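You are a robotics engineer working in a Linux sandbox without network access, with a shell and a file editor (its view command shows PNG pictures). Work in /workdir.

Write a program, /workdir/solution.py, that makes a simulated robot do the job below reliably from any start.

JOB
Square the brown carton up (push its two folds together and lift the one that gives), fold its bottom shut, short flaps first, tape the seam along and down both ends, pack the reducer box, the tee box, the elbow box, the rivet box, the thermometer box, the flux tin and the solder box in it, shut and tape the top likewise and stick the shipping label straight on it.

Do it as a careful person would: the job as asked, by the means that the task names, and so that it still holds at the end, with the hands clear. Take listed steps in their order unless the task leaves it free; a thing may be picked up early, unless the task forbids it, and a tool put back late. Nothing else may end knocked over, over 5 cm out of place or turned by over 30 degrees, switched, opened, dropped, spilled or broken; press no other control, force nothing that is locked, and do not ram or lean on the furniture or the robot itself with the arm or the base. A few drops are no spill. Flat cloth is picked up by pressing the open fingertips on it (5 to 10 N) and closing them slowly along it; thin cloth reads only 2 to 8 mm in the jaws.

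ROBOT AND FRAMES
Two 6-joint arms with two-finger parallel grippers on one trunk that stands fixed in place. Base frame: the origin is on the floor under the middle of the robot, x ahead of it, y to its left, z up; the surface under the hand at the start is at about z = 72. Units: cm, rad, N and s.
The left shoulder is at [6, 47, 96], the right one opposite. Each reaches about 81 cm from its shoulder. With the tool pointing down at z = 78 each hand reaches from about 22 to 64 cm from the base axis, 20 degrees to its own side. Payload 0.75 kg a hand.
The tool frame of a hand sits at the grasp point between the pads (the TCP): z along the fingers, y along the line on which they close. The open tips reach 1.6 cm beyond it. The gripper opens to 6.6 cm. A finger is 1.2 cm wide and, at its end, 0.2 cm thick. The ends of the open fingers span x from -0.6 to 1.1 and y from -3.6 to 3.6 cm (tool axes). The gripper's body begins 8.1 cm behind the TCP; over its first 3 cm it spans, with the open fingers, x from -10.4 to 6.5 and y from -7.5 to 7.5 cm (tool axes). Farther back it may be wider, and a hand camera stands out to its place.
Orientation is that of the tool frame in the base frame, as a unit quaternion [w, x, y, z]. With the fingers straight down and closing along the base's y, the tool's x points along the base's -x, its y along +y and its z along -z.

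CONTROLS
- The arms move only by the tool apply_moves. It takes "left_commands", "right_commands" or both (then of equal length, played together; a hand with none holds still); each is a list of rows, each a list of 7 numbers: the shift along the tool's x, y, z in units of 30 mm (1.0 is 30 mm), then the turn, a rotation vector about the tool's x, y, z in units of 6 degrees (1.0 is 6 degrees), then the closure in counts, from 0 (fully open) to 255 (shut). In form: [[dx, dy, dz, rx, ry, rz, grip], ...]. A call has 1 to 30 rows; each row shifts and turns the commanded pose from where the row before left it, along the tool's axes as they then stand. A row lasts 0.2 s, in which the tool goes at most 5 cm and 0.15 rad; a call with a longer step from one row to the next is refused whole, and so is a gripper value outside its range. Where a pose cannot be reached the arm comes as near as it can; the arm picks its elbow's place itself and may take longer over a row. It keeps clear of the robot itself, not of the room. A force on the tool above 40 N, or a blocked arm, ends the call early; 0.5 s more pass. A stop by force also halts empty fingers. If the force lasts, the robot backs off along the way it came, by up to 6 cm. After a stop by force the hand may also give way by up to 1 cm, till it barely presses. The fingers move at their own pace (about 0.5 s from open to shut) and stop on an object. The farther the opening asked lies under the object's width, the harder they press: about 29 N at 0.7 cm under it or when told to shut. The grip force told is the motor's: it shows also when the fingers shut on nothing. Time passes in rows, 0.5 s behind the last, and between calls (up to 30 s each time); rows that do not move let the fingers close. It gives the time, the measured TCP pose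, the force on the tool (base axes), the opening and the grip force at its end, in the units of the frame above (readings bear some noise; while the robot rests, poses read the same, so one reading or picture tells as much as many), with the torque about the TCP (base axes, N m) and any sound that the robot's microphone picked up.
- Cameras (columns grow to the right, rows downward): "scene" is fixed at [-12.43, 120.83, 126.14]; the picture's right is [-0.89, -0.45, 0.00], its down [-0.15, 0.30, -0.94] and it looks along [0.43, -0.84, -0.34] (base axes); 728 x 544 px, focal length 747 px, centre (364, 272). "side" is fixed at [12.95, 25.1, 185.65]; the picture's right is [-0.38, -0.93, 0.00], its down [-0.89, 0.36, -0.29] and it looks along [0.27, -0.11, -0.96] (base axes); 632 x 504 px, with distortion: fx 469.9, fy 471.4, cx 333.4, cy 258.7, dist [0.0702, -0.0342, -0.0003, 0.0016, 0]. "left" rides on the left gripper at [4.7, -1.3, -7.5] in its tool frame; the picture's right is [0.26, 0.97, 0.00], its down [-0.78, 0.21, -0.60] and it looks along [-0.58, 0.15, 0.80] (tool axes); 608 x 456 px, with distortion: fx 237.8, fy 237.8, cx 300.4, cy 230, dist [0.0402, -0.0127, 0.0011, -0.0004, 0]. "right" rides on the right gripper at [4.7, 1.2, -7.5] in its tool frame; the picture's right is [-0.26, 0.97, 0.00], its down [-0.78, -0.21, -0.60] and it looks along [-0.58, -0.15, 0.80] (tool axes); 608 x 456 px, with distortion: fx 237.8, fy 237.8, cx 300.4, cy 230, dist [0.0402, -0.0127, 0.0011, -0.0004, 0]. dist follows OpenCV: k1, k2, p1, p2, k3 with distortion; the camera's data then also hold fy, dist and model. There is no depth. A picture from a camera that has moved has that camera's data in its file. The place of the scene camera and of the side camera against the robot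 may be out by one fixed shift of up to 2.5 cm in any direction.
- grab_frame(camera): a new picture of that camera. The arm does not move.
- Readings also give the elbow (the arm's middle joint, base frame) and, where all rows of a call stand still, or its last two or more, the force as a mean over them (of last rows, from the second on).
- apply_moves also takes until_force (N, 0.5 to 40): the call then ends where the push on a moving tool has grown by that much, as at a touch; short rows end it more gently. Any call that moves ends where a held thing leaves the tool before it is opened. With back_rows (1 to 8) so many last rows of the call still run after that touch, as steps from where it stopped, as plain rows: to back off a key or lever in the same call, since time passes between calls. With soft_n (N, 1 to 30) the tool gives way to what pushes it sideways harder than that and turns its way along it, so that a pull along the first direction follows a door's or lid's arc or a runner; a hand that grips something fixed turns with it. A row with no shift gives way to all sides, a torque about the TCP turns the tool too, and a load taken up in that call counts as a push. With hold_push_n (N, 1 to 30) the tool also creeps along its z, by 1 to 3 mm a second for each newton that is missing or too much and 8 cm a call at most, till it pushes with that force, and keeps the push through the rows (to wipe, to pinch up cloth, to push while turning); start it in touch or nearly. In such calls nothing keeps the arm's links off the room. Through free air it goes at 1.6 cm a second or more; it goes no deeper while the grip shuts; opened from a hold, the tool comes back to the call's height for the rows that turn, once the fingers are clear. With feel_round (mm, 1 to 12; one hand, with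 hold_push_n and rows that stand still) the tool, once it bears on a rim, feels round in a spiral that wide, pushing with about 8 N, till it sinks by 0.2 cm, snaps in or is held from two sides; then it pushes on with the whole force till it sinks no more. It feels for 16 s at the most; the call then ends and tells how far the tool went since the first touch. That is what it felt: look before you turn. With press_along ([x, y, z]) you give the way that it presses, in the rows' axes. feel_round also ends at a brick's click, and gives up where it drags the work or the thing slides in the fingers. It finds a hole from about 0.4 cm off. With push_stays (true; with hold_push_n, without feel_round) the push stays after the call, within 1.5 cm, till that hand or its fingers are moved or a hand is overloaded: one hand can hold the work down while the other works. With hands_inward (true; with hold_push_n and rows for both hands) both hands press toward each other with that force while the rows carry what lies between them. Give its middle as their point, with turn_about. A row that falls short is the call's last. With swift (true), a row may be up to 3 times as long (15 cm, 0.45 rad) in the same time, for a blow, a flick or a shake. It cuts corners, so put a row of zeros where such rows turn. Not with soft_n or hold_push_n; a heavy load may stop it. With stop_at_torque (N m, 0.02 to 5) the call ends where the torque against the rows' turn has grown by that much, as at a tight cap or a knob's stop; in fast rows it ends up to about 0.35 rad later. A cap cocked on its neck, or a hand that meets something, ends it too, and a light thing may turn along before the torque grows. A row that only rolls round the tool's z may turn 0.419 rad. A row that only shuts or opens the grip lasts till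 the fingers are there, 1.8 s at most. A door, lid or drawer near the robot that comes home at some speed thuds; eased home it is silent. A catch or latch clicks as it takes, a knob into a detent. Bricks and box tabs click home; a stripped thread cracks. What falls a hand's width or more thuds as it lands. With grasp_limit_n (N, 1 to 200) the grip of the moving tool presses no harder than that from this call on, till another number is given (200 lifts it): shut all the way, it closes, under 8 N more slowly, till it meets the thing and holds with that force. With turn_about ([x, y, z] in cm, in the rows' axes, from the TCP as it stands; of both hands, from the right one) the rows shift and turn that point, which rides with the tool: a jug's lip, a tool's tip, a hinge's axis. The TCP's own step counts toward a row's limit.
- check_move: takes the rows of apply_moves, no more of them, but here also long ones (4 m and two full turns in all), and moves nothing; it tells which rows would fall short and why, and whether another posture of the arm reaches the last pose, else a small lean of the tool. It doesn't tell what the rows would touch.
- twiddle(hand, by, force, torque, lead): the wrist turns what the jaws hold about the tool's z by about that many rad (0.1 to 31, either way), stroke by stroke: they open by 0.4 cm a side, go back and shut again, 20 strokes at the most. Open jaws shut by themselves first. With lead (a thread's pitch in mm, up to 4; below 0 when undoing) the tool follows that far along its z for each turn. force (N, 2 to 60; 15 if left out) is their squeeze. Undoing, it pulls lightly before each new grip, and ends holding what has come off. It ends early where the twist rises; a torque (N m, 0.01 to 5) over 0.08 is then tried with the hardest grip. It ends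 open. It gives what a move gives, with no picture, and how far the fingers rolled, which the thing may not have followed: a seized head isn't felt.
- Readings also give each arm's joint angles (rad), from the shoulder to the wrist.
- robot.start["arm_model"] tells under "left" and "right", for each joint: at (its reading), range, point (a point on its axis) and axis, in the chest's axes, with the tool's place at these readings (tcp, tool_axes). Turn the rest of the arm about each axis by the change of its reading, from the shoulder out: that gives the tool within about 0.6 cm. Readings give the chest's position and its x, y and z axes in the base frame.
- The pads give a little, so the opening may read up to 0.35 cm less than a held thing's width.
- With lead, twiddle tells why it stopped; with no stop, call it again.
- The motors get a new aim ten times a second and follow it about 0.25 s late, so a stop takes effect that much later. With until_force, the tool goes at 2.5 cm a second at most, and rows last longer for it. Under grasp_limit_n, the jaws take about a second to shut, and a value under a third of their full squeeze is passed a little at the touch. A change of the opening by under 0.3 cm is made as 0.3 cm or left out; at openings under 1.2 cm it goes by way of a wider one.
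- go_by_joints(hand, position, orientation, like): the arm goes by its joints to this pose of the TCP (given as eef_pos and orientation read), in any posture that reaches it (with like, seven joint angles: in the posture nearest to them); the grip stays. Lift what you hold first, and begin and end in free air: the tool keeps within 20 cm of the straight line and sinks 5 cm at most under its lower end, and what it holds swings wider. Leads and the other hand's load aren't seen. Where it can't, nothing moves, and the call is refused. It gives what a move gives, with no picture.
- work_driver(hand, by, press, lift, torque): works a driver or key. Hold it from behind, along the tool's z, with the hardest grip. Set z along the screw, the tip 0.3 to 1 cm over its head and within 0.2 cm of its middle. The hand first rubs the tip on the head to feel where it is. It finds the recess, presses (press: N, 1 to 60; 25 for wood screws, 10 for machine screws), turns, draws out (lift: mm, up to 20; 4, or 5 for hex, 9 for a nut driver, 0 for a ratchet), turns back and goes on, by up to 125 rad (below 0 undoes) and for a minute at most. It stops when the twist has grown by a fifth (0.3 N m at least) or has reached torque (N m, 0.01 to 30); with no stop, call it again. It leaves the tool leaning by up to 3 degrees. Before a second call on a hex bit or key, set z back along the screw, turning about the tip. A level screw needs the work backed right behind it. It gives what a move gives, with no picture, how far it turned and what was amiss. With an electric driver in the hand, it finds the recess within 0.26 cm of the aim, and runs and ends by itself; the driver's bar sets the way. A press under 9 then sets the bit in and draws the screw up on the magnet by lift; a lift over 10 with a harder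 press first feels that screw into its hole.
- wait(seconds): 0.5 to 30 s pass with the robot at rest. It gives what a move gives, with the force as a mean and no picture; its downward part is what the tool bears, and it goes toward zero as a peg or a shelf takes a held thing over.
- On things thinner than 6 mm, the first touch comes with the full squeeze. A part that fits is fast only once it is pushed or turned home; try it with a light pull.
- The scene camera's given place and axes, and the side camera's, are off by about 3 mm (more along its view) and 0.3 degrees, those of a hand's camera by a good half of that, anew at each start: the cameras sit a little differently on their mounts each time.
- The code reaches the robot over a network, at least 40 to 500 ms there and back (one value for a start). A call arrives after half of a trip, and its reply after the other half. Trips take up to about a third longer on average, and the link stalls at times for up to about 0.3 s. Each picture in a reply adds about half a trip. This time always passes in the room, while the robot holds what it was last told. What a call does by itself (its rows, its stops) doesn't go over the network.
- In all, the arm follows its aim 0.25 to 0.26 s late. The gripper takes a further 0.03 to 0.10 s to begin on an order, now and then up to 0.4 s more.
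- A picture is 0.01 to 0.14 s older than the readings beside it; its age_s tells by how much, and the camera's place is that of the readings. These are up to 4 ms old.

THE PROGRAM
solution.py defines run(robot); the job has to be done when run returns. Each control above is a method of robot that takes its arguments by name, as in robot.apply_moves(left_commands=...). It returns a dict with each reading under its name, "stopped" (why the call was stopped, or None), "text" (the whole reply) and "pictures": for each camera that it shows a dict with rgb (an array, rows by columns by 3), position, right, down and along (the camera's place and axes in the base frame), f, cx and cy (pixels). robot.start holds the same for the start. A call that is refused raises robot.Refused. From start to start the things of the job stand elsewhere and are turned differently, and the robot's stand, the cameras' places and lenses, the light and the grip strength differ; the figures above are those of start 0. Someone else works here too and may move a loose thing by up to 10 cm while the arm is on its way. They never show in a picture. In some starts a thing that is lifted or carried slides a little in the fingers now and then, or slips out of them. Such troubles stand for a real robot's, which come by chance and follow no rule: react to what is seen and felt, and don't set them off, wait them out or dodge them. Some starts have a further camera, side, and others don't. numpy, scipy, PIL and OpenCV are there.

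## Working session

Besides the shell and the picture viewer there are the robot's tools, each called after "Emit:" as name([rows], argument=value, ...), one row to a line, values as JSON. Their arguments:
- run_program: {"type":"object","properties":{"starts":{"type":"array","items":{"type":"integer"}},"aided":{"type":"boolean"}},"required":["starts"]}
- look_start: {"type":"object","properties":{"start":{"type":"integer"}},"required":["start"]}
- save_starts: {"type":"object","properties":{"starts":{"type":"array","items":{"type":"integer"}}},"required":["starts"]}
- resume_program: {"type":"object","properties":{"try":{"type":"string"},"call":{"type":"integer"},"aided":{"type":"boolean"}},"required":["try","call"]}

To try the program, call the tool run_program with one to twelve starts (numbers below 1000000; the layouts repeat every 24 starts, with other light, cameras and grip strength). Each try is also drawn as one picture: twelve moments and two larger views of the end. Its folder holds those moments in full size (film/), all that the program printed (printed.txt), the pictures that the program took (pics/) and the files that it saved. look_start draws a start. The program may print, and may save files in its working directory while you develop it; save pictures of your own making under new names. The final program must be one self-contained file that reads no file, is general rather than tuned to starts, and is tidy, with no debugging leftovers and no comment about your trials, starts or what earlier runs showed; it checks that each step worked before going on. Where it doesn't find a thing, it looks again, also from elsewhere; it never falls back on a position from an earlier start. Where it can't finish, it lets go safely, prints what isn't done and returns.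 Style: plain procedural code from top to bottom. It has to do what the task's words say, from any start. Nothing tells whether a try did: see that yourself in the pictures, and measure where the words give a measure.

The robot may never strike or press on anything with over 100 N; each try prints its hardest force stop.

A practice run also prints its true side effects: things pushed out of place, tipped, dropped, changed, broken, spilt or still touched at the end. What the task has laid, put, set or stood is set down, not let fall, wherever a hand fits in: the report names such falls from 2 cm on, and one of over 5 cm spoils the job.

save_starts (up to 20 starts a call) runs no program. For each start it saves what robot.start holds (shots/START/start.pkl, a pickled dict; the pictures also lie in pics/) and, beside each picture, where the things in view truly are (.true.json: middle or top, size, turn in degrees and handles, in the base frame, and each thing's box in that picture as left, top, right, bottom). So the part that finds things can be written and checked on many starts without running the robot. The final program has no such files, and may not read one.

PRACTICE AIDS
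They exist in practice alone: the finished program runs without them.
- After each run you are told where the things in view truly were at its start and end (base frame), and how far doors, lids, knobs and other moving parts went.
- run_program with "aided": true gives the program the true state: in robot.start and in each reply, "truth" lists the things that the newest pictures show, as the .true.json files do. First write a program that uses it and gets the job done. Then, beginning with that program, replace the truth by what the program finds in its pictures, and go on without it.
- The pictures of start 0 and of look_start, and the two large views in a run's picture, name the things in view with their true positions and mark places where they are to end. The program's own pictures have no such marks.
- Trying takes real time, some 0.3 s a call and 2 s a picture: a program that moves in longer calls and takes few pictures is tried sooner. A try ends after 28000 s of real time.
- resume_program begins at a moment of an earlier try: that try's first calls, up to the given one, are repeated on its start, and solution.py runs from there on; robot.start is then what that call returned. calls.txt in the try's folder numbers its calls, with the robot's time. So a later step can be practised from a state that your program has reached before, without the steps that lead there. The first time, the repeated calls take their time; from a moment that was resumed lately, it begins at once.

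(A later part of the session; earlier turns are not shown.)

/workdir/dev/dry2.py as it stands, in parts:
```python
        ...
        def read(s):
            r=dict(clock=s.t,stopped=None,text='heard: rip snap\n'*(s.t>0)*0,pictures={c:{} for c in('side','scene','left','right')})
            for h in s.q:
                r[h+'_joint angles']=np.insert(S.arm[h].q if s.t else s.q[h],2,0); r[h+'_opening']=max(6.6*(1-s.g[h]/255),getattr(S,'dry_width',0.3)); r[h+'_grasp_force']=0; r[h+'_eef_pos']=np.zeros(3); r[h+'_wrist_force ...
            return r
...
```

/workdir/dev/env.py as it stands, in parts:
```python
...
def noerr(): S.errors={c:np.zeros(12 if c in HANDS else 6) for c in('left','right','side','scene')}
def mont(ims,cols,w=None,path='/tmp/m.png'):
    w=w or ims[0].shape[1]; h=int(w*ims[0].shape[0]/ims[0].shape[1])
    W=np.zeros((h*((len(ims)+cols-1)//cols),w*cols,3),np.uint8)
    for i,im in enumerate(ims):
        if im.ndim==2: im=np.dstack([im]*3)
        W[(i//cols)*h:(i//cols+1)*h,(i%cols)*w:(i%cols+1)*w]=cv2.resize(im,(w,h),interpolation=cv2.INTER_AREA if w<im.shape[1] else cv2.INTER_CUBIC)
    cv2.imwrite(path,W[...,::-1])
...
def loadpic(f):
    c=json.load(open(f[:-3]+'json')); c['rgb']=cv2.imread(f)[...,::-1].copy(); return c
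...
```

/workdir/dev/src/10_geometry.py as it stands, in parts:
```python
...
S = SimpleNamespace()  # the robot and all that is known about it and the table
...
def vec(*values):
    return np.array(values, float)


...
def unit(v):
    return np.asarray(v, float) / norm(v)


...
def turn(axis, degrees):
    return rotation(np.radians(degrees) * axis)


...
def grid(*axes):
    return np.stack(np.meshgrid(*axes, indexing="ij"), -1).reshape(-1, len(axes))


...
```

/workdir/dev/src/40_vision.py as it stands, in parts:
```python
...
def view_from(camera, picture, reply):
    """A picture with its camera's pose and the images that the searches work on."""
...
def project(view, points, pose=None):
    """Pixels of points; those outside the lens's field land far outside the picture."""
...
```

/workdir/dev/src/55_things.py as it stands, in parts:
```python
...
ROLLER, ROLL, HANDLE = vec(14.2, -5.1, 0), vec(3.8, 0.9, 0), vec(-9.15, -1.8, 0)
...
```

```bash
cd /workdir/dev; for f in e32 e35 e37 e25 e30 e39; do echo "## $f"; cat $f.py | cut -c1-300; done | sed -n '38,400p'
```

```text
    go('open',n=2,hold=1,right=pinch(b2,3,4)); go('up',right=pin(b2,11,4,y=0.7))
    go('above',joint=True,free=True,right=back(frontflap(b,-18,d=1),4)); go('low',free=True,right=frontflap(b,-18,d=1)); S.P=b.pts(90,90,90,90)
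    go('front',step=1,right=[frontflap(b,a) for a in(-8,5,20,40,60,75)]+[frontflap(b,92,f=3)]); snap('side'); state()
    go('off',step=2,right=[frontflap(b,60,d=0.3),frontflap(b,40,d=2),back(frontflap(b,30,d=4),12)],left=[sideanchor(b,3,0.8),sideanchor(b,8,0.8),(sideanchor(b,8,0.8)[0]+A(-5,12,3),)]); snap('side','scene'); state()
    ck('loose')
    if not DRY: b=seen()
    S.P=b.pts(90,90,50,50); t=S.T['red tape gun']; o0=A(*t['centre']); G0=rot('z',t['yaw'])
    def first(o0,G0): p,R,_,_=grip(o0,G0); return (p+0.4*Z,G0@rot('x',11)@INH,gcount(5.5))
    P=[back(first(o0,G0),10),first(o0,G0)]+[grip(*rollover(o0,G0,s)) for s in np.linspace(0.12,1,8)]
    q=[x for x in branches('right',P) if x[1][0][4]<0][0]; note('   plan',q[0])
    go('away',right=(S.cmd['right'][0]+A(5,-20,4),))
    go('above',joint={'right':q[1][0]},free=True,right=P[0]); snap('right'); state(); S.obst.pop('roll',0); S.obst.pop('handle',0)
    t=S.T['red tape gun']; o0=A(*t['centre']); G0=rot('z',t['yaw'])
    go('low',free=True,right=back(first(o0,G0),4)); go('low',free=True,step=1.5,right=first(o0,G0)); settle('right')
    go('shut',n=3,hold=3,right=(None,None,255))
    W=lambda s,up=0: grip(*rollover(o0,G0,s,up=up),f=2.5*Z)
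    go('roll',step=2,ang=0.1,right=[W(s) for s in np.linspace(0.15,0.85,7)])
    go('lift',step=2,ang=0.1,right=[grip(*rollover(o0,G0,1,up=u),f=4*Z) for u in(3,10)])
    go('near',step=3,ang=0.1,right=grip(*gunpose(b.p(-19,0,2),b.az,85),f=4*Z)); holdgun(); S.gun=1
    def top(z,w,f=0): return at(b.p(7.5,0,z),hand(b.az+180,25),gcount(w),-f*Z)
    def side(z,f=0,x=-3,y=5.8): return edge(b.p(x,y,z),hand(b.az+120,30),gcount(3),-f*Z)
    q=plan(left=[top(8,6.6),top(0,3),side(3)]); S.P=b.pts(90,90,90,90)
    go('above',joint=q,free=True,left=top(8,6.6)); go('close',step=1,left=[top(5.3,6.6),top(3,6.6,8),top(0.7,6.6,16),top(0.6,6.6,20)]); snap('side'); state()
    if not DRY: b=seen()
    S.b=(b.O,b.az)
    go('turn',step=2,free=True,right=roller(b,-15.5,-5.5,100)); ck('wall')
    go('touch',step=0.5,hold=2,right=[roller(b,-13.5,-5.5,100),roller(b,-13.5,-5.5,100,(7,0))])
    go('upw',step=0.5,right=roller(b,-13.5,0,100,(7,0)))
    go('round',step=0.5,right=[roller(b,-13.3,1.3,95,(5,0)),roller(b,-12.2,1.5,90,(3,-3)),roller(b,-11,1.35,85,(2,-10))])
    go('top',step=0.7,right=roller(b,-3,1.35,85,(2,-10))); snap('side'); where(b)
    go('lift',step=1.5,left=[top(0.6,6.6),top(5,6.6),at(b.p(9,11,5),hand(b.az+150,25))])
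    go('top',step=1,right=roller(b,9,1.35,85,(2,-10))); snap('side'); where(b); state()
    go('over',step=2.5,free=True,left=side(4)); go('press',step=1,left=[side(0.2),side(0.2,15)])
    ck('edge')
    go('round',step=0.5,right=[roller(b,11.3,1.35,65,(2,-9)),roller(b,13,1.2,48,(2,-6)),roller(b,14,0.3,42,(0,-3)),roller(b,13.8,-0.8,39,(0,-2))]); snap('scene'); where(b); state()
    go('down',step=0.5,right=[roller(b,13.5,-1.5,38,(-6,-2)),roller(b,13.5,-5.2,38,(-6,-2))]); snap('scene'); where(b); state()
    ck('tail')
    need(go('cut',step=0.7,right=[roller(b,13.5+max(0,be-61)*0.04,-5.2,be,(-6,0)) for be in(50,60,70,80)]),'cut'); snap('scene'); where(b)
    need(go('off',step=1.5,right=[roller(b,15.8,-4.5,88),roller(b,15.5,3.5,88)]),'off')
    p,R=S.cmd['left']; go('up',left=[(p+5*Z,),(p+A(0,22,12),)])
    def W(s,up=0,f=2.5):
        o,G=rollover(o0,G0,s,up=up); R=G@INH; return (o-R@S.gc,R,255,f*Z)
    need(go('home',step=3,ang=0.1,right=[roller(b,-10,4,80),roller(b,-18,4,60),W(1,12,4),W(0.85,3,4)]),'home')
    go('unroll',step=2,ang=0.1,right=[W(s) for s in np.linspace(0.85,0.13,7)]); snap('right'); state()
    go('open',n=2,hold=1,right=W(0.13,f=0)[:2]+(gcount(4.5),)); go('up',right=back(S.cmd['right'],12)); S.gun=0; snap('right','side','scene'); state()
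    ck('taped')
## e35
def peek():
    a,b=S.gc,S.gR; holdgun(); S.gc,S.gR=a,b
def run(robot):
    resume(robot,'054_start8','wall'); b=Box(*S.b); S.corr=np.zeros(3)
    def top(z,w,f=0): return at(b.p(7.5,0,z),hand(b.az+180,25),gcount(w),-f*Z)
    def side(z,f=0,x=-3,y=5.8): return edge(b.p(x,y,z),hand(b.az+120,30),gcount(3),-f*Z)
    trace(b,'near',[(-15.5,-3,100,(0,0))],(0,1,1)); holdgun()
    trace(b,'touch',[(-13.5,-3,100,(0,0)),(-13.5,-3,100,(7,0))],(0,1,1),hold=2); peek()
    trace(b,'upw',[(-13.5,-1.5,100,(7,0))],(0,1,1))
    trace(b,'upw',[(-13.5,0,100,(7,0))],(0,1,1)); peek()
    for k in range(3):
        r=trace(b,'round',[(-13.3,1,97,(5,0)),(-12.6,1.9,92,(2,0))][k>0:],(0,1,1))
        if DRY or r[2]>1.5: break
    holdgun(); snap('left')
    for k in range(3):
        r=trace(b,'in',[(-11.8,2.3,87,(0,0))],(1,1,1))
        if DRY or r[0]>-12: break
    trace(b,'press',[(-11.3,1.35,85,(1,-13))],(0,1,0)); snap('left'); peek()
    trace(b,'top',[(-7,1.35,85,(2,-13))],(1,1,0),0.7)
    trace(b,'top',[(-3,1.35,85,(2,-13))],(1,1,0),0.7); snap('left'); peek()
    need('rip' in S.r['text'] or DRY,'no tape'); ck('half')
    go('lift',step=1.5,left=[top(0.6,6.6),top(5,6.6),at(b.p(9,11,5),hand(b.az+150,25))])
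    trace(b,'top',[(3,1.35,85,(2,-13))],(1,1,0),1)
    trace(b,'top',[(9,1.35,85,(2,-13))],(1,1,0),1); peek(); snap('side'); where(b); state()
    go('over',step=2.5,free=True,left=side(4)); go('press',step=1,left=[side(0.2),side(0.2,15)])
    ck('edge')
    trace(b,'round',[(11.3,1.35,65,(2,-12))],(1,1,0))
    trace(b,'round',[(13,1.2,48,(2,-6)),(14,0.3,42,(0,-3)),(13.8,-0.8,39,(0,-2))],(0,1,0)); snap('scene'); where(b); state()
    trace(b,'down',[(13.5,-1.5,38,(-6,-2)),(13.5,-3,38,(-6,-2))],(0,1,1))
    trace(b,'down',[(13.5,-4.2,38,(-6,-2))],(0,1,1)); snap('scene'); where(b); state()
    ck('tail')
    need(trace(b,'cut',[(13.5+max(0,be-61)*0.04,-4.2,be,(-6,0)) for be in(50,60,70,80)],(0,1,1),0.7) is not None,'cut'); snap('scene'); where(b)
    need(go('off',step=1.5,right=[roller(b,15.8,-4.5,88),roller(b,15.5,3.5,88)]),'off')
    p,R=S.cmd['left']; go('up',left=[(p+5*Z,),(p+A(0,22,12),)])
    t=S.T['red tape gun']; o0=A(45.3,-35,76.1); G0=rot('z',10)
    def W(s,up=0,f=2.5):
        o,G=rollover(o0,G0,s,up=up); R=G@INH; return (o-R@S.gc,R,255,f*Z)
    need(go('home',step=3,ang=0.1,right=[roller(b,5,5,85),roller(b,-18,6,80),roller(b,-24,6,60),W(1,12,4),W(0.85,3,4)]),'home')
    go('unroll',step=2,ang=0.1,right=[W(s) for s in np.linspace(0.85,0.13,7)]); snap('right'); state()
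    go('open',n=2,hold=1,right=W(0.13,f=0)[:2]+(gcount(4.5),)); go('up',right=back(S.cmd['right'],12)); S.gun=0; snap('right','side','scene'); state()
    ck('taped')
## e37
def run(robot):
    resume(robot,'060_start8','tail'); b=Box(*S.b)
    for f in(8,10,12,14):
        trace(b,f'f{f}',[(13.5,-2,30,(-f,0))],(0,1,0),hold=1); trueroller(b)
        if 'rip' in open('log.txt').read(): break
        trace(b,f'f{f}',[(13.5,0,30,(-f,0))],(0,1,0)); trueroller(b)
        if 'rip' in open('log.txt').read(): break
    snap('scene'); state()
    for be in(36,42,48):
        trace(b,f'b{be}',[(13.5,-3,be,(-6,0))],(0,1,0)); trueroller(b)
    trace(b,'off',[(16,-3,60,(0,0)),(16,5,85,(0,0))],(0,1,0),1.5); snap('scene')
## e25
def run(robot):
    resume(robot,'043_start8','tail'); S.obst.pop('roll',0); S.obst.pop('handle',0)
    b=Box((40.8,2.75,90.65),136); S.P=b.pts(90,90,90,90); S.n=204; sync('right')
    need(go('off',step=1.5,right=[roller(b,15.8,-5,90),roller(b,15.5,3.5,90)]),'off')
    p,R=S.cmd['left']; go('up',left=[(p+5*Z,),(p+A(0,22,8),)])
    o0=A(45.3,-35,76.1); G0=rot('z',10)
    def W(s,up=0,f=2.5):
        o,G=rollover(o0,G0,s,up=up); R=G@INH; return (o-R@S.gc,R,255,f*Z)
    go('home',step=3,ang=0.1,right=[roller(b,-16,4,85),W(1,12,4),W(0.85,3,4)])
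    go('unroll',step=2,ang=0.1,right=[W(s) for s in np.linspace(0.85,0.13,7)]); snap('right'); state()
    go('open',n=2,hold=1,right=W(0.13,f=0)[:2]+(gcount(4.5),)); go('up',right=back(S.cmd['right'],12)); snap('right'); state()
    R,p=hand(b.az-35,20),b.p(-22,-7,2)
    go('look',joint=plan(right=[(p,R),(p+Z,R)]),right=(p,R,0)); snap('right','side'); state(); obstacles()
    ck('taped'); S.P=None
    O,B=boxpose() if not DRY else (b.O-5.05*Z,np.column_stack([-b.X,-Z,b.Y]))
    O,B=tipover(O,B,A(43,3),-88,0)
    ck('lying')
    if not DRY: O,B=boxpose()
    O,B=tipover(O,B,A(38,6),-90,2.5)
    ck('over')
## e30
def run(robot):
    resume(robot,'049_start8','lying'); obstacles()
    O,B=boxpose(); O,B=tipover(O,B,A(36.5,2.5),-90,2.5)
    b=seen() if not DRY else Box((36.5,2.5,82.8),90); S.P=b.pts(); note(b.O,b.az)
    W=lambda a,d=0,up=0: {h:back(inner(b,s,a,d=d),0,up) if up else inner(b,s,a,d=d) for h,s in(('left',1),('right',-1))}
    q=plan(**{h:[W(0,1.2,5)[h],W(0)[h],W(32)[h]] for h in SH})
    go('up',left=(S.cmd['left'][0]+8*Z,),right=(S.cmd['right'][0]+8*Z,))
    go('above',joint=q,free=True,**W(0,1.2,5)); go('low',step=2,**W(0,1.2))
    go('spread',step=1,**{h:[W(a)[h] for a in(0,8,20,32)] for h in SH}); snap('side'); state()
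    go('off',step=1.5,**{h:[W(10,1)[h],W(10,1,6)[h]] for h in SH}); snap('side'); state()
    p,R=S.cmd['right']; go('away',right=(p+A(3,-25,4),))
    ck('spread')
    for k in ITEMS:
        b=b if DRY else seen(); S.P=b.pts(0,0,-12,-12); t=S.T[k]; S.obst.pop(k)
        q,P,g=packplan(b,A(*t['centre']),t['yaw'],t['size'],*SLOTS[k])
        go('above',joint={'left':ik('left',*P[2],q)},free=True,left=P[2]+(g,)); go('low',free=True,left=back(P[1],0,4.5)); go('low',step=1.5,left=P[1])
        go('shut',n=2,hold=2,left=(None,None,255))
        need(go('lift',free=True,left=P[2:4]),'lift')
        need(go('down',step=1.5,left=P[4:]),'down')
        go('open',n=2,hold=1,left=(None,None,gcount(t['size'][1]+1.5)))
        need(go('up',step=2.5,left=P[-3:2:-1]),'up'); snap('left'); state(); note('   ',k,{a:S.T[k].get(a) for a in('centre','yaw','tilt')})
    go('away',left=(A(35,35,105),hand(-40,10))); snap('side'); state()
    ck('packed')
## e39
def lstate():
    if 'shipping label' in S.fresh:
        t=S.T['shipping label']; p,R=meas('right'); note('   label',{k:v for k,v in t.items() if k not in('name','size')},'in hand',(R.T@(A(*t['centre'])-p)).round(1))
def labelhand(az,pitch=15,skew=30): return rot('z',az)@rot('y',pitch)@hand(-skew,90,90)
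def run(robot):
    resume(robot,'059_start8','taped'); obstacles(); b=seen() if not DRY else Box((39.3,1.8,82.25),147); S.P=b.pts(90,90,90,90)
    c=A(*S.T['shipping label']['centre']); yaw=S.T['shipping label']['yaw']+90; u=rot('z',yaw)@A(1,0,0); v=np.cross(Z,u)
    S.obst['feeder']=(c+3.5*u-3.8*Z,rot('z',yaw),(10.2,12,7.5))
    R=labelhand(yaw); t=c-4.2*u+1*v+0.2*Z; R2=labelhand(b.az)
    def lay(x,z,g=None): return at(b.p(-4.2+x,-5.3,0.35+z),R2,g)
    P=[at(t-5*u+9*Z,R),at(t-5*u,R),at(t,R),at(t-3*u+2*Z,R),at(t-10*u+6*Z,R),at(t-10*u+14*Z,R),lay(1.3,10),lay(0,1.3)]
    q=plan(right=P); g=gcount(2.5)
    go('up',right=(S.cmd['right'][0]+8*Z,))
    go('above',joint=q,free=True,right=P[0][:2]+(g,)); go('low',free=True,step=2,right=P[1]); settle('right')
    go('in',step=1,right=P[2]); snap('right'); lstate()
    go('shut',n=2,hold=2,right=(None,None,255)); snap('right'); lstate()
    go('pull',step=1.5,right=P[3:5]); snap('right'); lstate()
    go('over',step=3,free=True,right=P[5:7]); go('low',step=2,free=True,right=lay(1.3,6.5)); settle('right'); snap('right','scene','side'); lstate()
    ck('label')
    go('lay',step=0.6,right=[lay(1.3,5),lay(0.6,3),lay(0.1,1.4)]); snap('scene','side'); lstate()
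    def dab(x,z,f=0): return at(b.p(x,-4.3,0.35+z),hand(b.az+180,20),gcount(4),-f*Z)
    q=plan(left=[dab(2,8),dab(2,0),dab(-5,0)])
    go('above',joint=q,free=True,left=dab(1,7)); go('low',free=True,left=dab(1,2)); go('press',step=0.7,left=[dab(1,0),dab(1,0,10)]); snap('left'); lstate()
    go('open',n=2,hold=1,right=lay(0,1.2,gcount(1))); go('out',step=0.8,right=[back(lay(0,1.2),3),back(lay(0,1.2),6,3)]); snap('left','scene','side'); lstate()
    go('away',right=(S.cmd['right'][0]+A(3,-15,8),))
    x0=1
    for x in(-2,-4.8,4.8):
        go('dab',step=1.2,left=[dab(x0,0),dab(x0,2),dab(x,2),dab(x,0),dab(x,0,10)]); x0=x; snap('left'); lstate()
    go('up',left=[dab(x0,0),dab(x0,8),(A(35,30,100),)]); snap('scene','side'); lstate(); state()
    ck('done')
```

```bash
cd /workdir/dev; sed -n '413,456p' lib1.py | cut -c1-260; grep -n "GRIPAT *=\|^ROLLER" lib1.py; cat t.sh; cat build.py; cat dry2.py | cut -c1-220; sed -n 1,40p e32.py | cut -c1-250 | head -40
```

```text
def packplan(b,c,yaw,size,x,side):
    l,w,h=size; best=None; floor=b.O[2]-9.75; phi=np.radians(20)
    for m in(1,-1):
        th=np.interp(m*x,[-8,-4,0,4,8],[-24,-5,12,22,32])
        for turn,tilt in[(a,t) for a in((0,90,180,270) if l<5 else (0,180)) for t in(0,12,-12)]:
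            Rp=hand(yaw+turn,np.clip(th,-22,27)); pp=c+(h/2-1.1)*Z-0.7*Rp[:,2]; inh=Rp.T@(c-pp)
            Rp=rv(rot('z',yaw+turn)[:,0]*np.radians(tilt))@Rp; pp=c+(h/2-1.1)*Z-0.7*Rp[:,2]
            g=gcount(min(6.6,w+2)); down=[]
            for dz,s,dx in((21,0.4,3),(14,0.8,2),(10,1,1.5),(4,1,1.2),(1,1,0),(0,1,0)):
                R=rv(np.cross(b.Y,Z)*phi*side*s)@hand(b.az+90-90*m,th*(0.5+0.5*s if th<0 else 1)); cc=b.p(x-dx*np.sign(x)*(abs(x)>6),side*3.8*s,0); cc[2]=floor+h/2*np.cos(phi)+w/2*np.sin(phi)+dz; p=cc-R@inh
                down.append((p,R))
            P=[(pp+9*Z,Rp),(pp,Rp),(pp+21*Z,Rp)]+down
            for mg,Q in branches('left',P):
                if Q is None: continue
                room=bclear('left',pp,Rp,S.P)
                sc=min(mg,0.4)+0.3*min(Q[:,2].min(),1.2)-0.03*np.abs(Q[0]-S.q['left']).sum()-0.3*(Q[0][4]*S.q['left'][4]<0)+0.1*min(2,clear('left',pp,Rp,6.6)[0])+0.2*min(1,bclear('left',p,R,S.P)[0])+0.4*min(1.5,room[0])-0.02*abs(tilt)
                if best is None or sc>best[0]: best=(sc,Q[0],P,g,(m,turn,tilt,round(mg,2),Q[:,2].min().round(2),bclear('left',p,R,S.P),room))
    note('   plan',best[4])
    return best[1:4]
def inner(b,s,a,r=6.5,d=0):
    t=np.radians(a); N=s*b.Y*np.cos(t)-Z*np.sin(t); p=b.p(0,s*8.5,0)+r*(Z*np.cos(t)+s*b.Y*np.sin(t))-(d+0.6+0.7*max(0,1-a/20))*N
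    R=rv(b.Y*np.radians(-25*s*0))@hand(b.az-90*s,0); R=rv(np.cross(-Z,-s*b.X)*np.radians(22))@R
    return at(p,R,255,N*38/7.5*min(1,a/8)*(d<=0))
def gunpts():
    t=np.linspace(0,2*np.pi,12,endpoint=False)
    P=[(3.8+5.35*np.cos(a),0.9+5.35*np.sin(a),n) for a in t for n in(-2.9,2.7)]+[(u,v,n) for u in np.linspace(-15.3,-3,5) for v in(-2.9,-0.7) for n in(-1.7,1.7)]+list(RIM[::3])+[(-4,3,-2.9),(-4,-4,-2.9),(9,-3,2.7)]
    return S.gc+np.array(P)@S.gR.T
def hclear(l,r):
    P=np.vstack([grid(*[np.linspace(a,b,5) for a,b in zip(lo,hi)]) for lo,hi in parts('right').values()]+[handpts('right',3)[:64]]+([gunpts()] if getattr(S,'gun',0) else []))@r[1].T+r[0]
    F=handpts('left',6.6)[:64]@l[1].T+l[0]
    return min(bclear('left',l[0],l[1],P),(round(float(np.linalg.norm(P[:,None]-F[None],axis=2).min()),1),'finger'))
def rollerat(b):
    p,R=meas('right'); r=p+R@(S.gc+S.gR@ROLLER)-b.O; return A(r@b.X,r@b.Y,r[2])
def trace(b,tag,way,loose,step=0.5,hold=0):
    """rolls along the way; loose marks the box axes in which nothing holds the roller, so that its error there is corrected"""
    c=S.corr; ok=go(tag,step=step,hold=hold,right=[roller(b,x+c[0],z+c[2],be,f,c[1]) for x,z,be,f in way])
    at_=rollerat(b); e=A(way[-1][0],0,way[-1][1])-at_; S.corr=c+0.8*np.clip(e,-1.5,1.5)*A(*loose); note('   roller',at_.round(1),'corr',S.corr.round(1))
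    if not ok: sync('left')
    return at_ if ok else None
def trueroller(b):
    if DRY: return
    snap('right'); t=S.T['red tape gun']; c=A(*t['centre']); d=unit(c-A(*t['handles'][0])); p,R=meas('right')
    n=unit(np.cross(d,-R[:,1])); a=np.arctan2(1.8,9.3); w=np.cross(n,d); u=d*np.cos(a)-w*np.sin(a); v=np.cross(n,u)
    r=c+14.2*u-5.1*v-b.O; note('   TRUE roller',A(r@b.X,r@b.Y,r[2]).round(1),'beta',np.degrees(np.arctan2(-u[2],-u@b.X)).round(0))
236:ROLLER=A(14.2,-5.1,0); GRIPAT=A(-5.8,-1.8,-0.8)
#!/bin/bash
# t.sh run start from_checkpoint [to]: compact log
D=/workdir/runs/${1}_start${2}; sed -n "/CHECKPOINT $3 /,/CHECKPOINT ${4:-99} /p" $D/log.txt | grep -vE "^found|^CHECKPOINT.*" | sed -E 's/array//g; s/\(\(/(/; s/compare_carton:[0-9]+ //; s/ +\]/]/g; s/ o0.00//g; s/([a-z_]{9})[a-z_]*:/\1:/' | grep -E "${P:-.}" | cut -c1-${W:-170}
# build.py [stop_at | final]
import glob,sys,re
src=''.join(open(f).read()+'\n' for f in sorted(glob.glob('/workdir/dev/src/*.py')))
src=re.sub(r'\n{4,}','\n\n\n',src).rstrip()+'\n'
arg=sys.argv[1] if len(sys.argv)>1 else '99'
if arg=='final': out=''.join(l for l in src.splitlines(True) if not l.rstrip().endswith('#D'))
else: out=src+open('/workdir/dev/devtools.py').read()+f'STOP_AT={arg}\n'
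open('/workdir/solution.py','w').write(out); compile(out,'solution.py','exec'); print(len(out.splitlines()),'lines')
# dry2.py layouts... : runs solution.py (dev build) on a perfect kinematic robot; prints warnings
import sys,os,pickle,numpy as np,time,collections
D=f'/tmp/dry{os.getpid()}'; os.makedirs(D,exist_ok=True); os.chdir(D)
L=pickle.load(open('/workdir/dev/layouts.pkl','rb')); GUNS=pickle.load(open('/workdir/dev/guns.pkl','rb'))
def one(n):
    open('log.txt','w').close(); G={}; exec(compile(open('/workdir/solution.py').read(),'solution.py','exec'),G); g=type('g',(),{})(); vars(g).update(G); S=g.S; g.DEV.dry=True
    r0=pickle.load(open(f'/workdir/shots/{n}/start.pkl','rb')); T=L[n]
    class Fake:
        class Refused(Exception): pass
        def __init__(s): s.q={h:g.joints_in(r0,h) for h in g.HANDS}; s.g={h:0 for h in g.HANDS}; s.t=0; s.start=s.read()
        def read(s):
            r=dict(clock=s.t,stopped=None,text='heard: rip snap\n'*(s.t>0)*0,pictures={c:{} for c in('side','scene','left','right')})
            for h in s.q:
                r[h+'_joint angles']=np.insert(S.arm[h].q if s.t else s.q[h],2,0); r[h+'_opening']=max(6.6*(1-s.g[h]/255),getattr(S,'dry_width',0.3)); r[h+'_grasp_force']=0; r[h+'_eef_pos']=np.zeros(3); r[h+'_wrist_force
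            return r
        def apply_moves(s,**k):
            for h in s.q:
                if k.get(h+'_commands'): s.g[h]=k[h+'_commands'][-1][6]; m=len(k[h+'_commands'])
            s.t+=0.2*m+0.7; return s.read()
        def go_by_joints(s,hand,position,orientation,like):
            S.arm[hand].q=np.delete(like,2); s.t+=4; g.note('   HOP',g.callers(),hand); return s.read()
        def grab_frame(s,camera): s.t+=2; return {}
    def survey():
        P=lambda k,d=0:g.vec(*T[k]['centre'][:2],T[k]['yaw']+d)
        S.things={k:P(k) for k in g.ITEMS}; c=P('brown carton'); S.things['carton']=g.vec(*g.placed((8.5,0,0),c)[:2],c[2])
        a,b=S.things['reducer box'],S.things['solder box']; yaw=g.azimuth_of(a-b)-90; S.things['order board']=g.vec(*g.placed((5.2,0,0),g.vec(*((a+b)/2)[:2],yaw))[:2],yaw)
        gun=g.vec(*GUNS[n][0][:2],GUNS[n][1]); S.things['tape gun']=gun; S.things['label feeder']=g.vec(*g.placed((7.2,-15.8,0),gun)[:2],gun[2]); S.things['tape board']=g.vec(*g.placed((0.23,-8.8,0),gun)[:2],gun[2]-90)
        for h in g.HANDS: g.travel(h,g.lookout(h,*g.LOOKOUTS[-1]))
    G['STEPS'][0]=(G['STEPS'][0][0],survey)
    drag=G['drag_flat_carton']
    def d(goal): drag(goal); S.things['carton']=goal.copy()
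    def see_carton(*f,**k): S.robot.grab_frame(camera='side'); S.flaps=[float(np.mean(a)) for a in f or S.flaps]
    G.update(drag_flat_carton=d,see_flat_things=lambda:None,see_carton=see_carton,report=lambda r:None,peek=lambda *c:None)
    if os.path.exists('/workdir/dev/drystubs.py'): exec(open('/workdir/dev/drystubs.py').read(),dict(G=G,g=g,S=S,T=T,np=np))
    g.DEV.T=collections.defaultdict(lambda:collections.defaultdict(float))
    f=Fake(); t0=time.time(); G['run'](f); out=[]
    for l in open('log.txt'):
        if any(k in l for k in os.environ.get('K','CLEAR LIMIT MARGIN ROUTE SINGULAR STRETCH TROUBLE HOP BODY').split()): out.append(l.strip()[:150])
    print(f'== {n} time {f.t:.0f} cpu {time.time()-t0:.0f}',*out,sep='\n  ',flush=True)
for n in map(int,sys.argv[1:]): one(n)
def run(robot):
    resume(robot,'052_start8','packed'); obstacles()
    for k in ITEMS: S.obst.pop(k,0)
    b=seen(); b2=Box((39,2,b.O[2]),150); note(b.O,b.az); S.P=b.pts(0,0,-10,-10)
    q=plan(left=[back(shortflap(b,1,-10,7,d=1),4),shortflap(b,1,112),anchor(b,9),anchor(b,0),takeover(b,45),takeover(b,90)],right=[back(shortflap(b,-1,-10,7,d=1),4),shortflap(b,-1,112),hinge(b,0,10,4),hinge(b,50,0,4)])
    go('above',joint=q,free=True,left=back(shortflap(b,1,-10,7,d=1),4),right=back(shortflap(b,-1,-10,7,d=1),4))
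    go('low',free=True,step=2,left=shortflap(b,1,-10,7,d=1),right=shortflap(b,-1,-10,7,d=1)); S.P=b.pts(90,90,-10,-10)
    arc=((0,6.5),(20,6.9),(40,7),(60,6.6))
    go('both',step=1,left=[shortflap(b,1,a,r) for a,r in arc+((80,6),(100,5.5),(115,5.2))],right=[shortflap(b,-1,a,r) for a,r in arc]); snap('side'); state()
    go('over',step=2,left=[shortflap(b,1,85,5.5,rest=62),shortflap(b,1,58,5.5,d=0.5),shortflap(b,1,58,5.5,d=3),anchor(b,8,0.8),anchor(b,5,0.8)])
    go('near',step=1,left=[anchor(b,2,0.6,2),anchor(b,-0.3,0.4,5),anchor(b,-0.3,0,5)])
    go('far',step=1,right=[shortflap(b,-1,a,r) for a,r in((80,6),(100,5.5),(118,5.2))]); snap('side'); state()
    need(now('right top flap')>95,'far flap')
    if not DRY: b=seen()
    go('over',step=2.5,right=[shortflap(b,-1,85,5.5,rest=62),shortflap(b,-1,58,5.5,d=0.5),shortflap(b,-1,58,5.5,d=4),at(b.p(-7,3,10.5),hand(b.az,15),gcount(5)),hinge(b,0,10.5,5,-0.6)])
    go('low',step=2.5,free=True,right=[hinge(b,0,7,5,-0.6),hinge(b,0,4,4,0.2)]); settle('right')
    go('press',step=1,right=hinge(b,0,-0.2,2.8,0.2,4))
    go('pinch',n=3,hold=2,right=hinge(b,0,-0.2,0,f=4)); snap('side'); state()
    S.P=b.pts(90,90,90); go('fold',step=0.5,ang=0.08,right=[hinge(b,a,-0.2,0,f=3) for a in(20,40,51)]); snap('side'); state()
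    ck('first'); S.P=b.pts(90,90,54)
    go('over',step=2,free=True,left=[anchor(b,2,0.8),anchor(b,9,0.8),takeover(b,46,d=3),takeover(b,46,d=0.8)]); go('take',step=0.6,left=takeover(b,53))
    go('open',n=2,hold=1,right=hinge(b,50,0.3,1.4)); w=hinge(b,50,4.5,1.4,x=-17)
    go('out',step=1.5,right=[hinge(b,50,3,1.4,x=-8),hinge(b,50,4.2,1.4,x=-11),w,(w[0]+8*Z-2*b.X,)]); snap('side'); state()
    S.P=b.pts(90,90,90)
    go('back',step=0.8,left=[takeover(b,a) for a in(65,78,93)]); snap('side'); state()
    if not DRY: b=seen()
    mid=[Box(b.O+(b2.O-b.O)*s,b.az+(b2.az-b.az)*s) for s in np.linspace(0,1,6)]
    def pin(b,z,w,f=0,y=0): return at(b.p(-7,-8.67-y,z),hand(b.az,20),gcount(w),-f*Z)
    go('above',joint=True,free=True,right=pin(b,11,5,y=1)); go('low',free=True,right=pin(b,3,5,y=0.7)); go('pinch',n=3,hold=2,right=pin(b,3,0))
    go('off',step=1.5,left=[takeover(b,70,d=0.2),takeover(b,50,d=0.2),takeover(b,40,d=3)]); S.P=b2.pts(85,85,46)
    go('away',left=(S.cmd['left'][0]+A(0,14,6),)); snap('side'); state()
    go('yaw',step=1.5,ang=0.09,right=[pinch(m,3.2,0) for m in mid[1:]]); go('set',n=2,right=pinch(b2,3,0,3)); snap('side'); state()
    ck('yawed')
    b=b2 if DRY else seen(); S.P=b.pts(90,90,90); note(b.O,b.az)
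    q=plan(left=[sideanchor(b,8.5,0.8),sideanchor(b,0)]); go('above',joint=q,free=True,left=sideanchor(b,8.5,0.8))
    go('back',step=1,left=[sideanchor(b,5,0.8,2),sideanchor(b,0.2,0.5,8),sideanchor(b,0.1,0,8)]); snap('side'); state()
    go('open',n=2,hold=1,right=pinch(b2,3,4)); go('up',right=pin(b2,11,4,y=0.7))
    go('above',joint=True,free=True,right=back(frontflap(b,-18,d=1),4)); go('low',free=True,right=frontflap(b,-18,d=1)); S.P=b.pts(90,90,90,90)
    go('front',step=1,right=[frontflap(b,a) for a in(-8,5,20,40,60,75)]+[frontflap(b,92,f=3)]); snap('side'); state()
    go('off',step=2,right=[frontflap(b,60,d=0.3),frontflap(b,40,d=2),back(frontflap(b,30,d=4),12)],left=[sideanchor(b,3,0.8),sideanchor(b,8,0.8),(sideanchor(b,8,0.8)[0]+A(-5,12,3),)]); snap('side','scene'); state()
```

```bash
cd /workdir; W=210 dev/t.sh 067 2 4 7 | tail -42
```

```text
[78 136] fold_shor:1377 r p[40.3 -16.6 102.3] d[-0.1 -0.2 -0.6] a1 F[1 -0 -3] o2.99
[79 140] fold_shor:1377 r p[39.2 -16.1 100.5] d[0.4 -0.1 -1.2] a2 F[4 3 -2] o2.99
[80 141] fold_shor:1377 r p[39.1 -16.1 101.3] d[0.2 -0.1 -0.3] a1 F[2 1 -2]
[81 142] fold_shor:1383 l p[38.3 19.6 102.5] d[-0.1 0.1 -0.4] a1 F[1 -1 -4] o2.99
[82 147] fold_shor:1383 l p[37.2 12 104.4] d[0 0 -0.9] a1 F[-2 1 -3] o2.99
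[83 148] fold_shor:1383 l p[37 12 99.2] d[-0.2 0 -0.1] a0 F[-0 -0 2] o6.60
[84] SEEN [38.9 1.5 89.4] [44 0 0 0] 0.52 moved [0.1 -0.1 -1] err [0.4 -0.1 -1.6] z 85.6 front b=-3 left b=42 left wall=84
[85 149] fold_shor:1386 r p[38.7 -14.1 98.1] d[-0 -0.1 -0.1] a0 F[-0 0 2] l p[37.4 11.9 96.5] d[-0.1 -0 0.2] a0 F[-0 1 4] o6.60
[86 152] fold_shor:1391 l p[37.7 11.3 90.6] d[0.2 0.2 -0.4] a1 F[-4 6 4] o6.60
[87 156] fold_shor:1392 r p[38.6 -6 89.6] d[-0.2 0 -0.2] a0 F[-0 3 4]
[88] truth ([37.5, 1.6, 85.8]), 88.0) left b=92 left wall=88 right b=119
[89 159] fold_shor:1395 r p[47.6 -6.5 102.3] d[0.1 -0.1 -0.2] a0 F[-7 -5 -2] o5.04
[90] SEEN [38.2 1.4 86.8] [90 60 0 0] 0.60 moved [-0.6 -0.1 -2.6] err [0.7 -0.2 -1.2] z 85.6 left b=90 left wall=88 right b=61
[91 162] fold_far_:1403 r p[46.1 -6.5 96.1] d[0 -0 -0] a0 F[-8 -7 -3] o4.03
[92 163] fold_far_:1406 r p[46.2 -6.4 92.3] d[0.1 0.1 0.4] a1 F[3 2 15] o2.64
[93 165] fold_far_:1407 r p[46.6 -6.4 92.3] d[0.1 0.1 0.4] a1 F[-5 -4 7] o0.29
[94 168] fold_far_:1408 r p[45.1 -6.3 91.6] d[-0.3 0.1 0] a1 F[-1 -1 9] o0.31
[95] truth ([37.7, 1.6, 85.7]), 88.0) back b=46 left b=90 left wall=89 right b=91
[96 171] fold_far_:1411 l p[43.1 8.3 97.4] d[-0 -0 -0.6] a1 F[7 -6 1]
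[97 173] fold_far_:1412 l p[41.9 8.4 96.6] d[-0.1 0 -0.2] a0 F[8 -4 3]
[98 174] fold_far_:1413 r p[44.7 -6.3 91.7] d[-0.3 0.1 -0.3] a1 F[1 2 -2] o1.36
[99 178] fold_far_:1415 r p[41.1 -18.1 102.5] d[-0.1 0.1 -0.1] a0 F[1 0 -3] o1.34
[100 180] fold_far_:1416 l p[40 8.7 91.8] d[-0.1 0.2 -0.5] a1 F[0 -0 3]
[101 183] turn_for_:1424 r p[29 -5.6 103.2] d[-0.1 0 0.1] a0 F[-0 0 2] o5.06
[102] SEEN [39.9 0.9 96.4] [90 90 88 0] 0.25 moved [1.6 -0.5 9.6] err [-0.3 8.2 2.4] z 86.3 back b=21 left b=78 left wall=88
TROUBLE turn the carton the carton is not where it should be
[104] truth ([40.1, -7.2, 86.3]), 94.0) back b=21 left b=78 left wall=88
```

```bash
cd /workdir; ls runs | tr '\n' ' ' | tail -c 900; echo; ls runs/059_start8/pics | head -60 | tr '\n' ' '; cat dev/mont.py dev/env.py | cut -c1-200
```

```text
4_start0 006_start0 007_start7 008_start11 008_start8 009_start8 010_start1 010_start8 011_start8 012_start8 013_start8 014_start8 015_start8 016_start8 017_start8 018_start8 019_start8 020_start8 021_start8 022_start8 023_start8 024_start8 025_start8 026_start8 027_start8 028_start8 029_start8 030_start8 031_start8 032_start8 033_start8 034_start8 035_start8 036_start8 037_start8 038_start8 039_start8 040_start8 041_start8 042_start8 043_start8 044_start8 045_start8 046_start8 047_start8 048_start8 049_start8 050_start8 051_start8 052_start8 053_start8 054_start8 055_start8 056_start8 057_start8 058_start8 059_start8 060_start8 061_start8 062_start8 063_start8 064_start1 064_start11 064_start14 064_start17 064_start22 064_start3 064_start5 064_start8 065_start16 065_start22 065_start4 065_start8 066_start16 066_start22 066_start4 066_start8 067_start15 067_start16 067_start2 067_start8 
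446_right.json 446_right.png 448_right.json 448_right.png 451_right.json 451_right.png 453_right.json 453_right.png 454_left.json 454_left.png 457_left.json 457_left.png 458_right.json 458_right.png 461_left.json 461_left.png 462_right.json 462_right.png 466_right.json 466_right.png 467_side.json 467_side.png 473_scene.json 473_scene.png 476_scene.json 476_scene.png 478_scene.json 478_scene.png 484_right.json 484_right.png 487_right.json 487_right.png 488_side.json 488_side.png 489_scene.json 489_scene.png import sys,glob
from PIL import Image, ImageDraw
# usage: mont.py cols width files...
cols=int(sys.argv[1]); w=int(sys.argv[2]); fs=sys.argv[3:]
h=int(w*0.75)
W=Image.new('RGB',(cols*w,((len(fs)+cols-1)//cols)*h))
for i,f in enumerate(fs):
    im=Image.open(f).convert('RGB')
    if f.endswith('_left.png') or f.endswith('_right.png'): im=im.rotate(180)
    im=im.resize((w,h),Image.LANCZOS)
    ImageDraw.Draw(im).text((4,4),f.split('/')[-1],fill=(255,0,255))
    W.paste(im,((i%cols)*w,(i//cols)*h))
W.save('/tmp/m.png')
# offline environment: all source parts + helpers
import glob,pickle,time,sys
for _f in sorted(glob.glob('/workdir/dev/src/*.py')): exec(compile(open(_f).read(),_f,'exec'))
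np.set_printoptions(precision=2,suppress=True,linewidth=170)
def note(*a): print(*a)
def noerr(): S.errors={c:np.zeros(12 if c in HANDS else 6) for c in('left','right','side','scene')}
def mont(ims,cols,w=None,path='/tmp/m.png'):
    w=w or ims[0].shape[1]; h=int(w*ims[0].shape[0]/ims[0].shape[1])
    W=np.zeros((h*((len(ims)+cols-1)//cols),w*cols,3),np.uint8)
    for i,im in enumerate(ims):
        if im.ndim==2: im=np.dstack([im]*3)
        W[(i//cols)*h:(i//cols+1)*h,(i%cols)*w:(i%cols+1)*w]=cv2.resize(im,(w,h),interpolation=cv2.INTER_AREA if w<im.shape[1] else cv2.INTER_CUBIC)
    cv2.imwrite(path,W[...,::-1])
def dots(view,P,col=(255,0,255),im=None,s=1):
    if im is None: im=cv2.resize(view.picture['rgb'],None,fx=s,fy=s,interpolation=cv2.INTER_CUBIC)
    for u in (project(view,np.asarray(P))+0.5)*s-0.5: cv2.circle(im,tuple(np.int32(u*16)),14,col,-1,cv2.LINE_AA,4)
    return im
def survey_views(s):
    L=pickle.load(open(f'/workdir/runs/064_start{s}/survey.pkl','rb')); T={}; V=[]
    r0=pickle.load(open(f'/workdir/shots/{s}/start.pkl','rb'))
    for c,p,r in L:
        T.update({t['name']:t for t in r['truth']}); rep={}
        if c in HANDS:
            Rc,tc=view_from(c,r0['pictures'][c],r0).told; R=np.column_stack([p['right'],p['down'],p['along']])@Rc.T
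            rep={c+'_joint angles':np.insert(postures(c,p['position']-R@tc,R)[0],2,0)}
        V.append(view_from(c,p,rep))
    return V,T
import json
def loadpic(f):
    c=json.load(open(f[:-3]+'json')); c['rgb']=cv2.imread(f)[...,::-1].copy(); return c
def cropat(v,im,P,w=120,h=100,s=1):
    u=(project(v,np.asarray(P,float))*s).astype(int); im=cv2.copyMakeBorder(im,h*s,h*s,w*s,w*s,0); u=np.clip(u,0,np.array(im.shape[1::-1])-[2*w*s,2*h*s]); return im[u[1]:u[1]+2*h*s,u[0]:u[0]+2*w*s].co
def carton_dots(v,stance,pose,angles,s=2):
    F=carton_faces(stance,angles); eye=(v.t-vec(*pose[:2],0))@turn(Z,pose[2]); return dots(v,edges_at(in_sight(rims(F),F,eye),pose)[0],s=s)
```

```bash
cd /workdir; P=runs/059_start8/pics; python3 dev/mont.py 3 500 $P/446_right.png $P/462_right.png $P/457_left.png $P/467_side.png $P/488_side.png $P/489_scene.png; grep -E "gun in hand" runs/059_start8/log.txt | head; ls $P/*.true.json 2>/dev/null | head -3; cat $P/446_right.json | cut -c1-600
```

```text
   gun in hand [ 6.1 -1.7 -0.8] [ 9.3 -1.6  0.7] roller [20.2  3.4  0.2]
   gun in hand [ 6.  -2.2 -0.4] [ 9.1 -2.5  1.3] roller [20.   2.9  1.7]
   gun in hand [ 5.8 -2.2 -0.3] [ 8.9 -2.6  1.4] roller [19.8  2.9  1.9]
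   gun in hand [ 6.1 -1.7 -0.2] [ 9.2 -1.9  1.6] roller [20.1  3.4  2.3]
   gun in hand [ 6.1 -1.7 -0.2] [ 9.2 -1.8  1.5] roller [20.1  3.4  2.1]
   gun in hand [ 6.1 -1.6 -0.2] [ 9.2 -1.8  1.5] roller [20.1  3.5  2.1]
   gun in hand [ 6.  -1.5 -0.1] [ 9.2 -1.8  1.6] roller [20.   3.6  2.3]
{"position": [52.27, -14.42, 92.89], "right": [-0.7624, 0.5135, 0.3939], "down": [0.0229, -0.5869, 0.8094], "along": [0.6468, 0.6261, 0.4356], "f": 237.8, "cx": 300.4, "cy": 230.0, "fy": 237.8, "dist": [0.0402, -0.0127, 0.0011, -0.0004, 0], "model": "radial", "age_s": 0.038}
```

View /tmp/m.png

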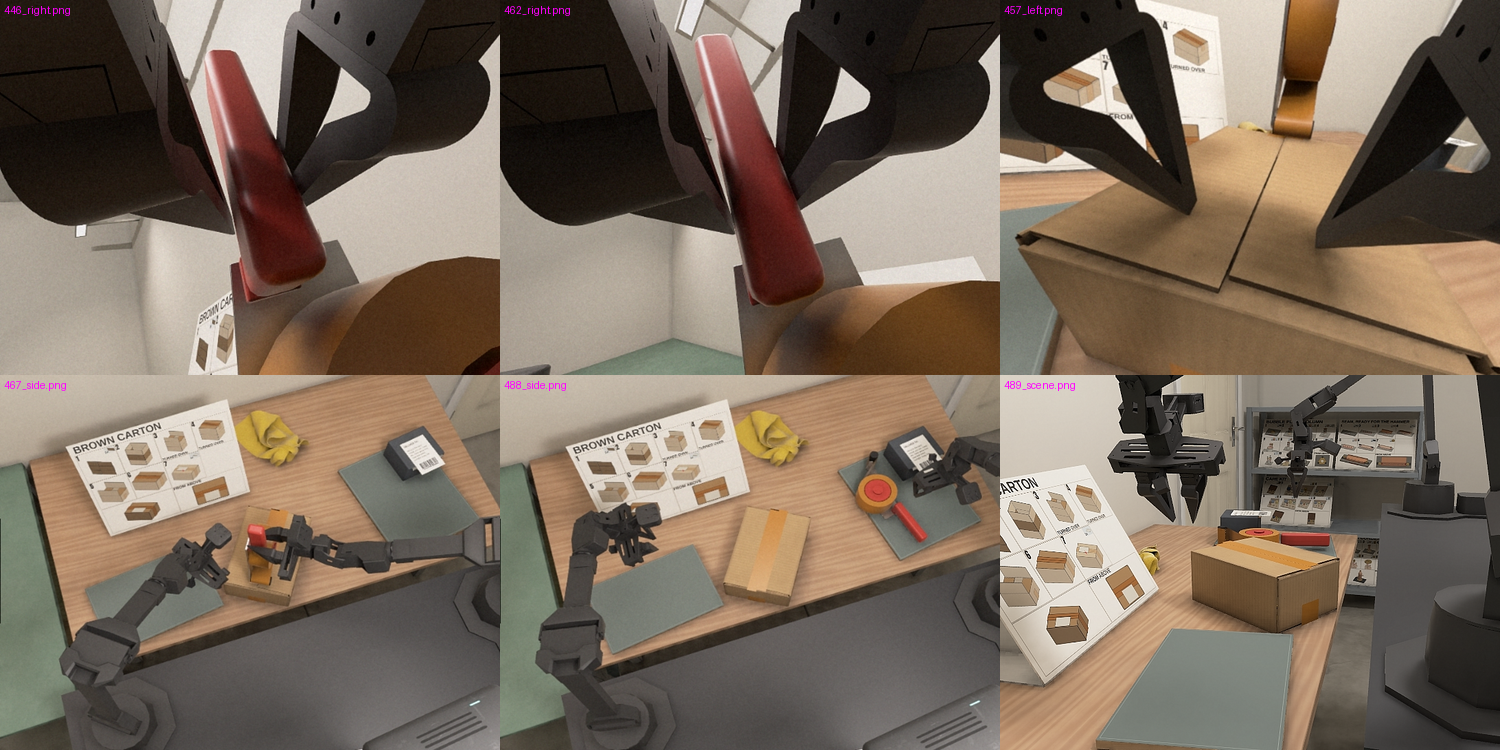

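```bash
cd /workdir/dev; cat > /tmp/g1.py <<'E'
exec(open('/workdir/dev/env.py').read()); noerr()
r0=pickle.load(open('/workdir/shots/8/start.pkl','rb')); told=view_from('right',r0['pictures']['right'],r0).told
def climb(score,x,steps,rounds=5):
    best=score(x)
    for _ in range(rounds):
        better=True
        while better:
            better=False
            for step in np.vstack([steps,-steps]):
                s=score(x+step)
                if s>best: best,x,better=s,x+step,True
        steps=steps/2
    return x,best
def silhouette(view,points,pose=None):
    mask=np.zeros(view.light.shape,np.uint8)
    cv2.fillConvexPoly(mask,cv2.convexHull(np.int32(16*project(view,points,pose))),255,cv2.LINE_AA,4)
    return mask/np.float32(255)
IN=np.diag([1.,-1,-1]); GRIPAT=vec(-5.8,-1.8,-0.6)
def handle(L=6.15,W=1.1,H=1.7,r=0.45):
    ball=np.array([unit(v) for v in grid(*[[-1,0,1]]*3) if v.any()])
    return (HANDLE+grid([r-L,L-r],[r-W,W-r],[r-H,H-r])[:,None]+r*ball).reshape(-1,3)
ims=[]
for f in ['059_start8/pics/%d_right.png'%n for n in (446,448,451,453,458,462,466)]:
    p=loadpic('/workdir/runs/'+f); S.errors['x']=np.zeros(6); v=view_from('x',p,{}); v.R,v.t=told
    red=np.clip((-0.04-v.green)/0.1,0,1)-0.5
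    def pts(x): return (handle(*(vec(6.15,1.1,1.7)+x[6:]))-GRIPAT)@(turn(Y,x[0])@turn(Z,x[4])@turn(X,x[5])@IN).T+x[1:4]
    sig=vec(20,1,0.3,1,2,3,0.001,0.001,0.001)
    t0=time.time()
    st=np.diag([4,0.4,0.2,0.4,2,2,0,0,0])[:6]; st=np.vstack([st,[0,-.25,0,0.4,0,0,0,0,0],[4,0,0,0.3,0,0,0,0,0],[4,0,0,-0.3,0,0,0,0,0]])
    x,b=climb(lambda x:(silhouette(v,pts(x))*red).sum()-50*((x/sig)**2).sum(),np.zeros(9),st)
    R=turn(Y,x[0])@turn(Z,x[4])@turn(X,x[5])@IN
    m=silhouette(v,pts(x))
    print(f[-13:],x[:6],'centre',R@-GRIPAT+x[1:4],'roller',R@(ROLLER-GRIPAT)+x[1:4],round(2*(m*red).sum()/m.sum(),2),round(time.time()-t0,1))
    im=p['rgb'].copy(); im[(red>0)]=(im[(red>0)]//2+np.uint8([0,100,0])); cv2.polylines(im,[cv2.convexHull(np.int32(project(v,pts(x))))],True,(0,255,255),1); ims.append(im[::-1,::-1][:,150:470])
mont([ims[0],ims[2],ims[5]],3)
E
OMP_NUM_THREADS=1 python3 /tmp/g1.py
```

```text
446_right.png [-2.    1.    0.   -0.25  1.   -0.25] centre [ 6.85 -1.7  -0.64] roller [20.95  3.65 -0.17] 0.91 0.1
448_right.png [-6.25  1.11  0.   -0.14 -3.88  1.  ] centre [ 6.81 -2.18 -0.15] roller [21.23  1.95  1.51] 0.9 0.1
451_right.png [-6.75  1.15  0.   -0.18 -4.75  1.75] centre [ 6.82 -2.26 -0.16] roller [21.27  1.65  1.7 ] 0.91 0.1
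453_right.png [-10.5    1.15   0.03   0.09  -0.62   1.5 ] centre [ 6.95 -1.82  0.5 ] roller [20.94  3.12  3.23] 0.9 0.1
458_right.png [-10.5    1.13   0.     0.11  -0.38   1.75] centre [ 6.94 -1.82  0.52] roller [20.9   3.19  3.27] 0.91 0.1
462_right.png [-10.5    1.1   -0.01   0.16  -0.75   1.75] centre [ 6.9  -1.87  0.57] roller [20.9   3.04  3.32] 0.91 0.1
466_right.png [-10.5    1.08   0.     0.12  -0.62   1.62] centre [ 6.88 -1.85  0.54] roller [20.87  3.1   3.28] 0.9 0.1
```

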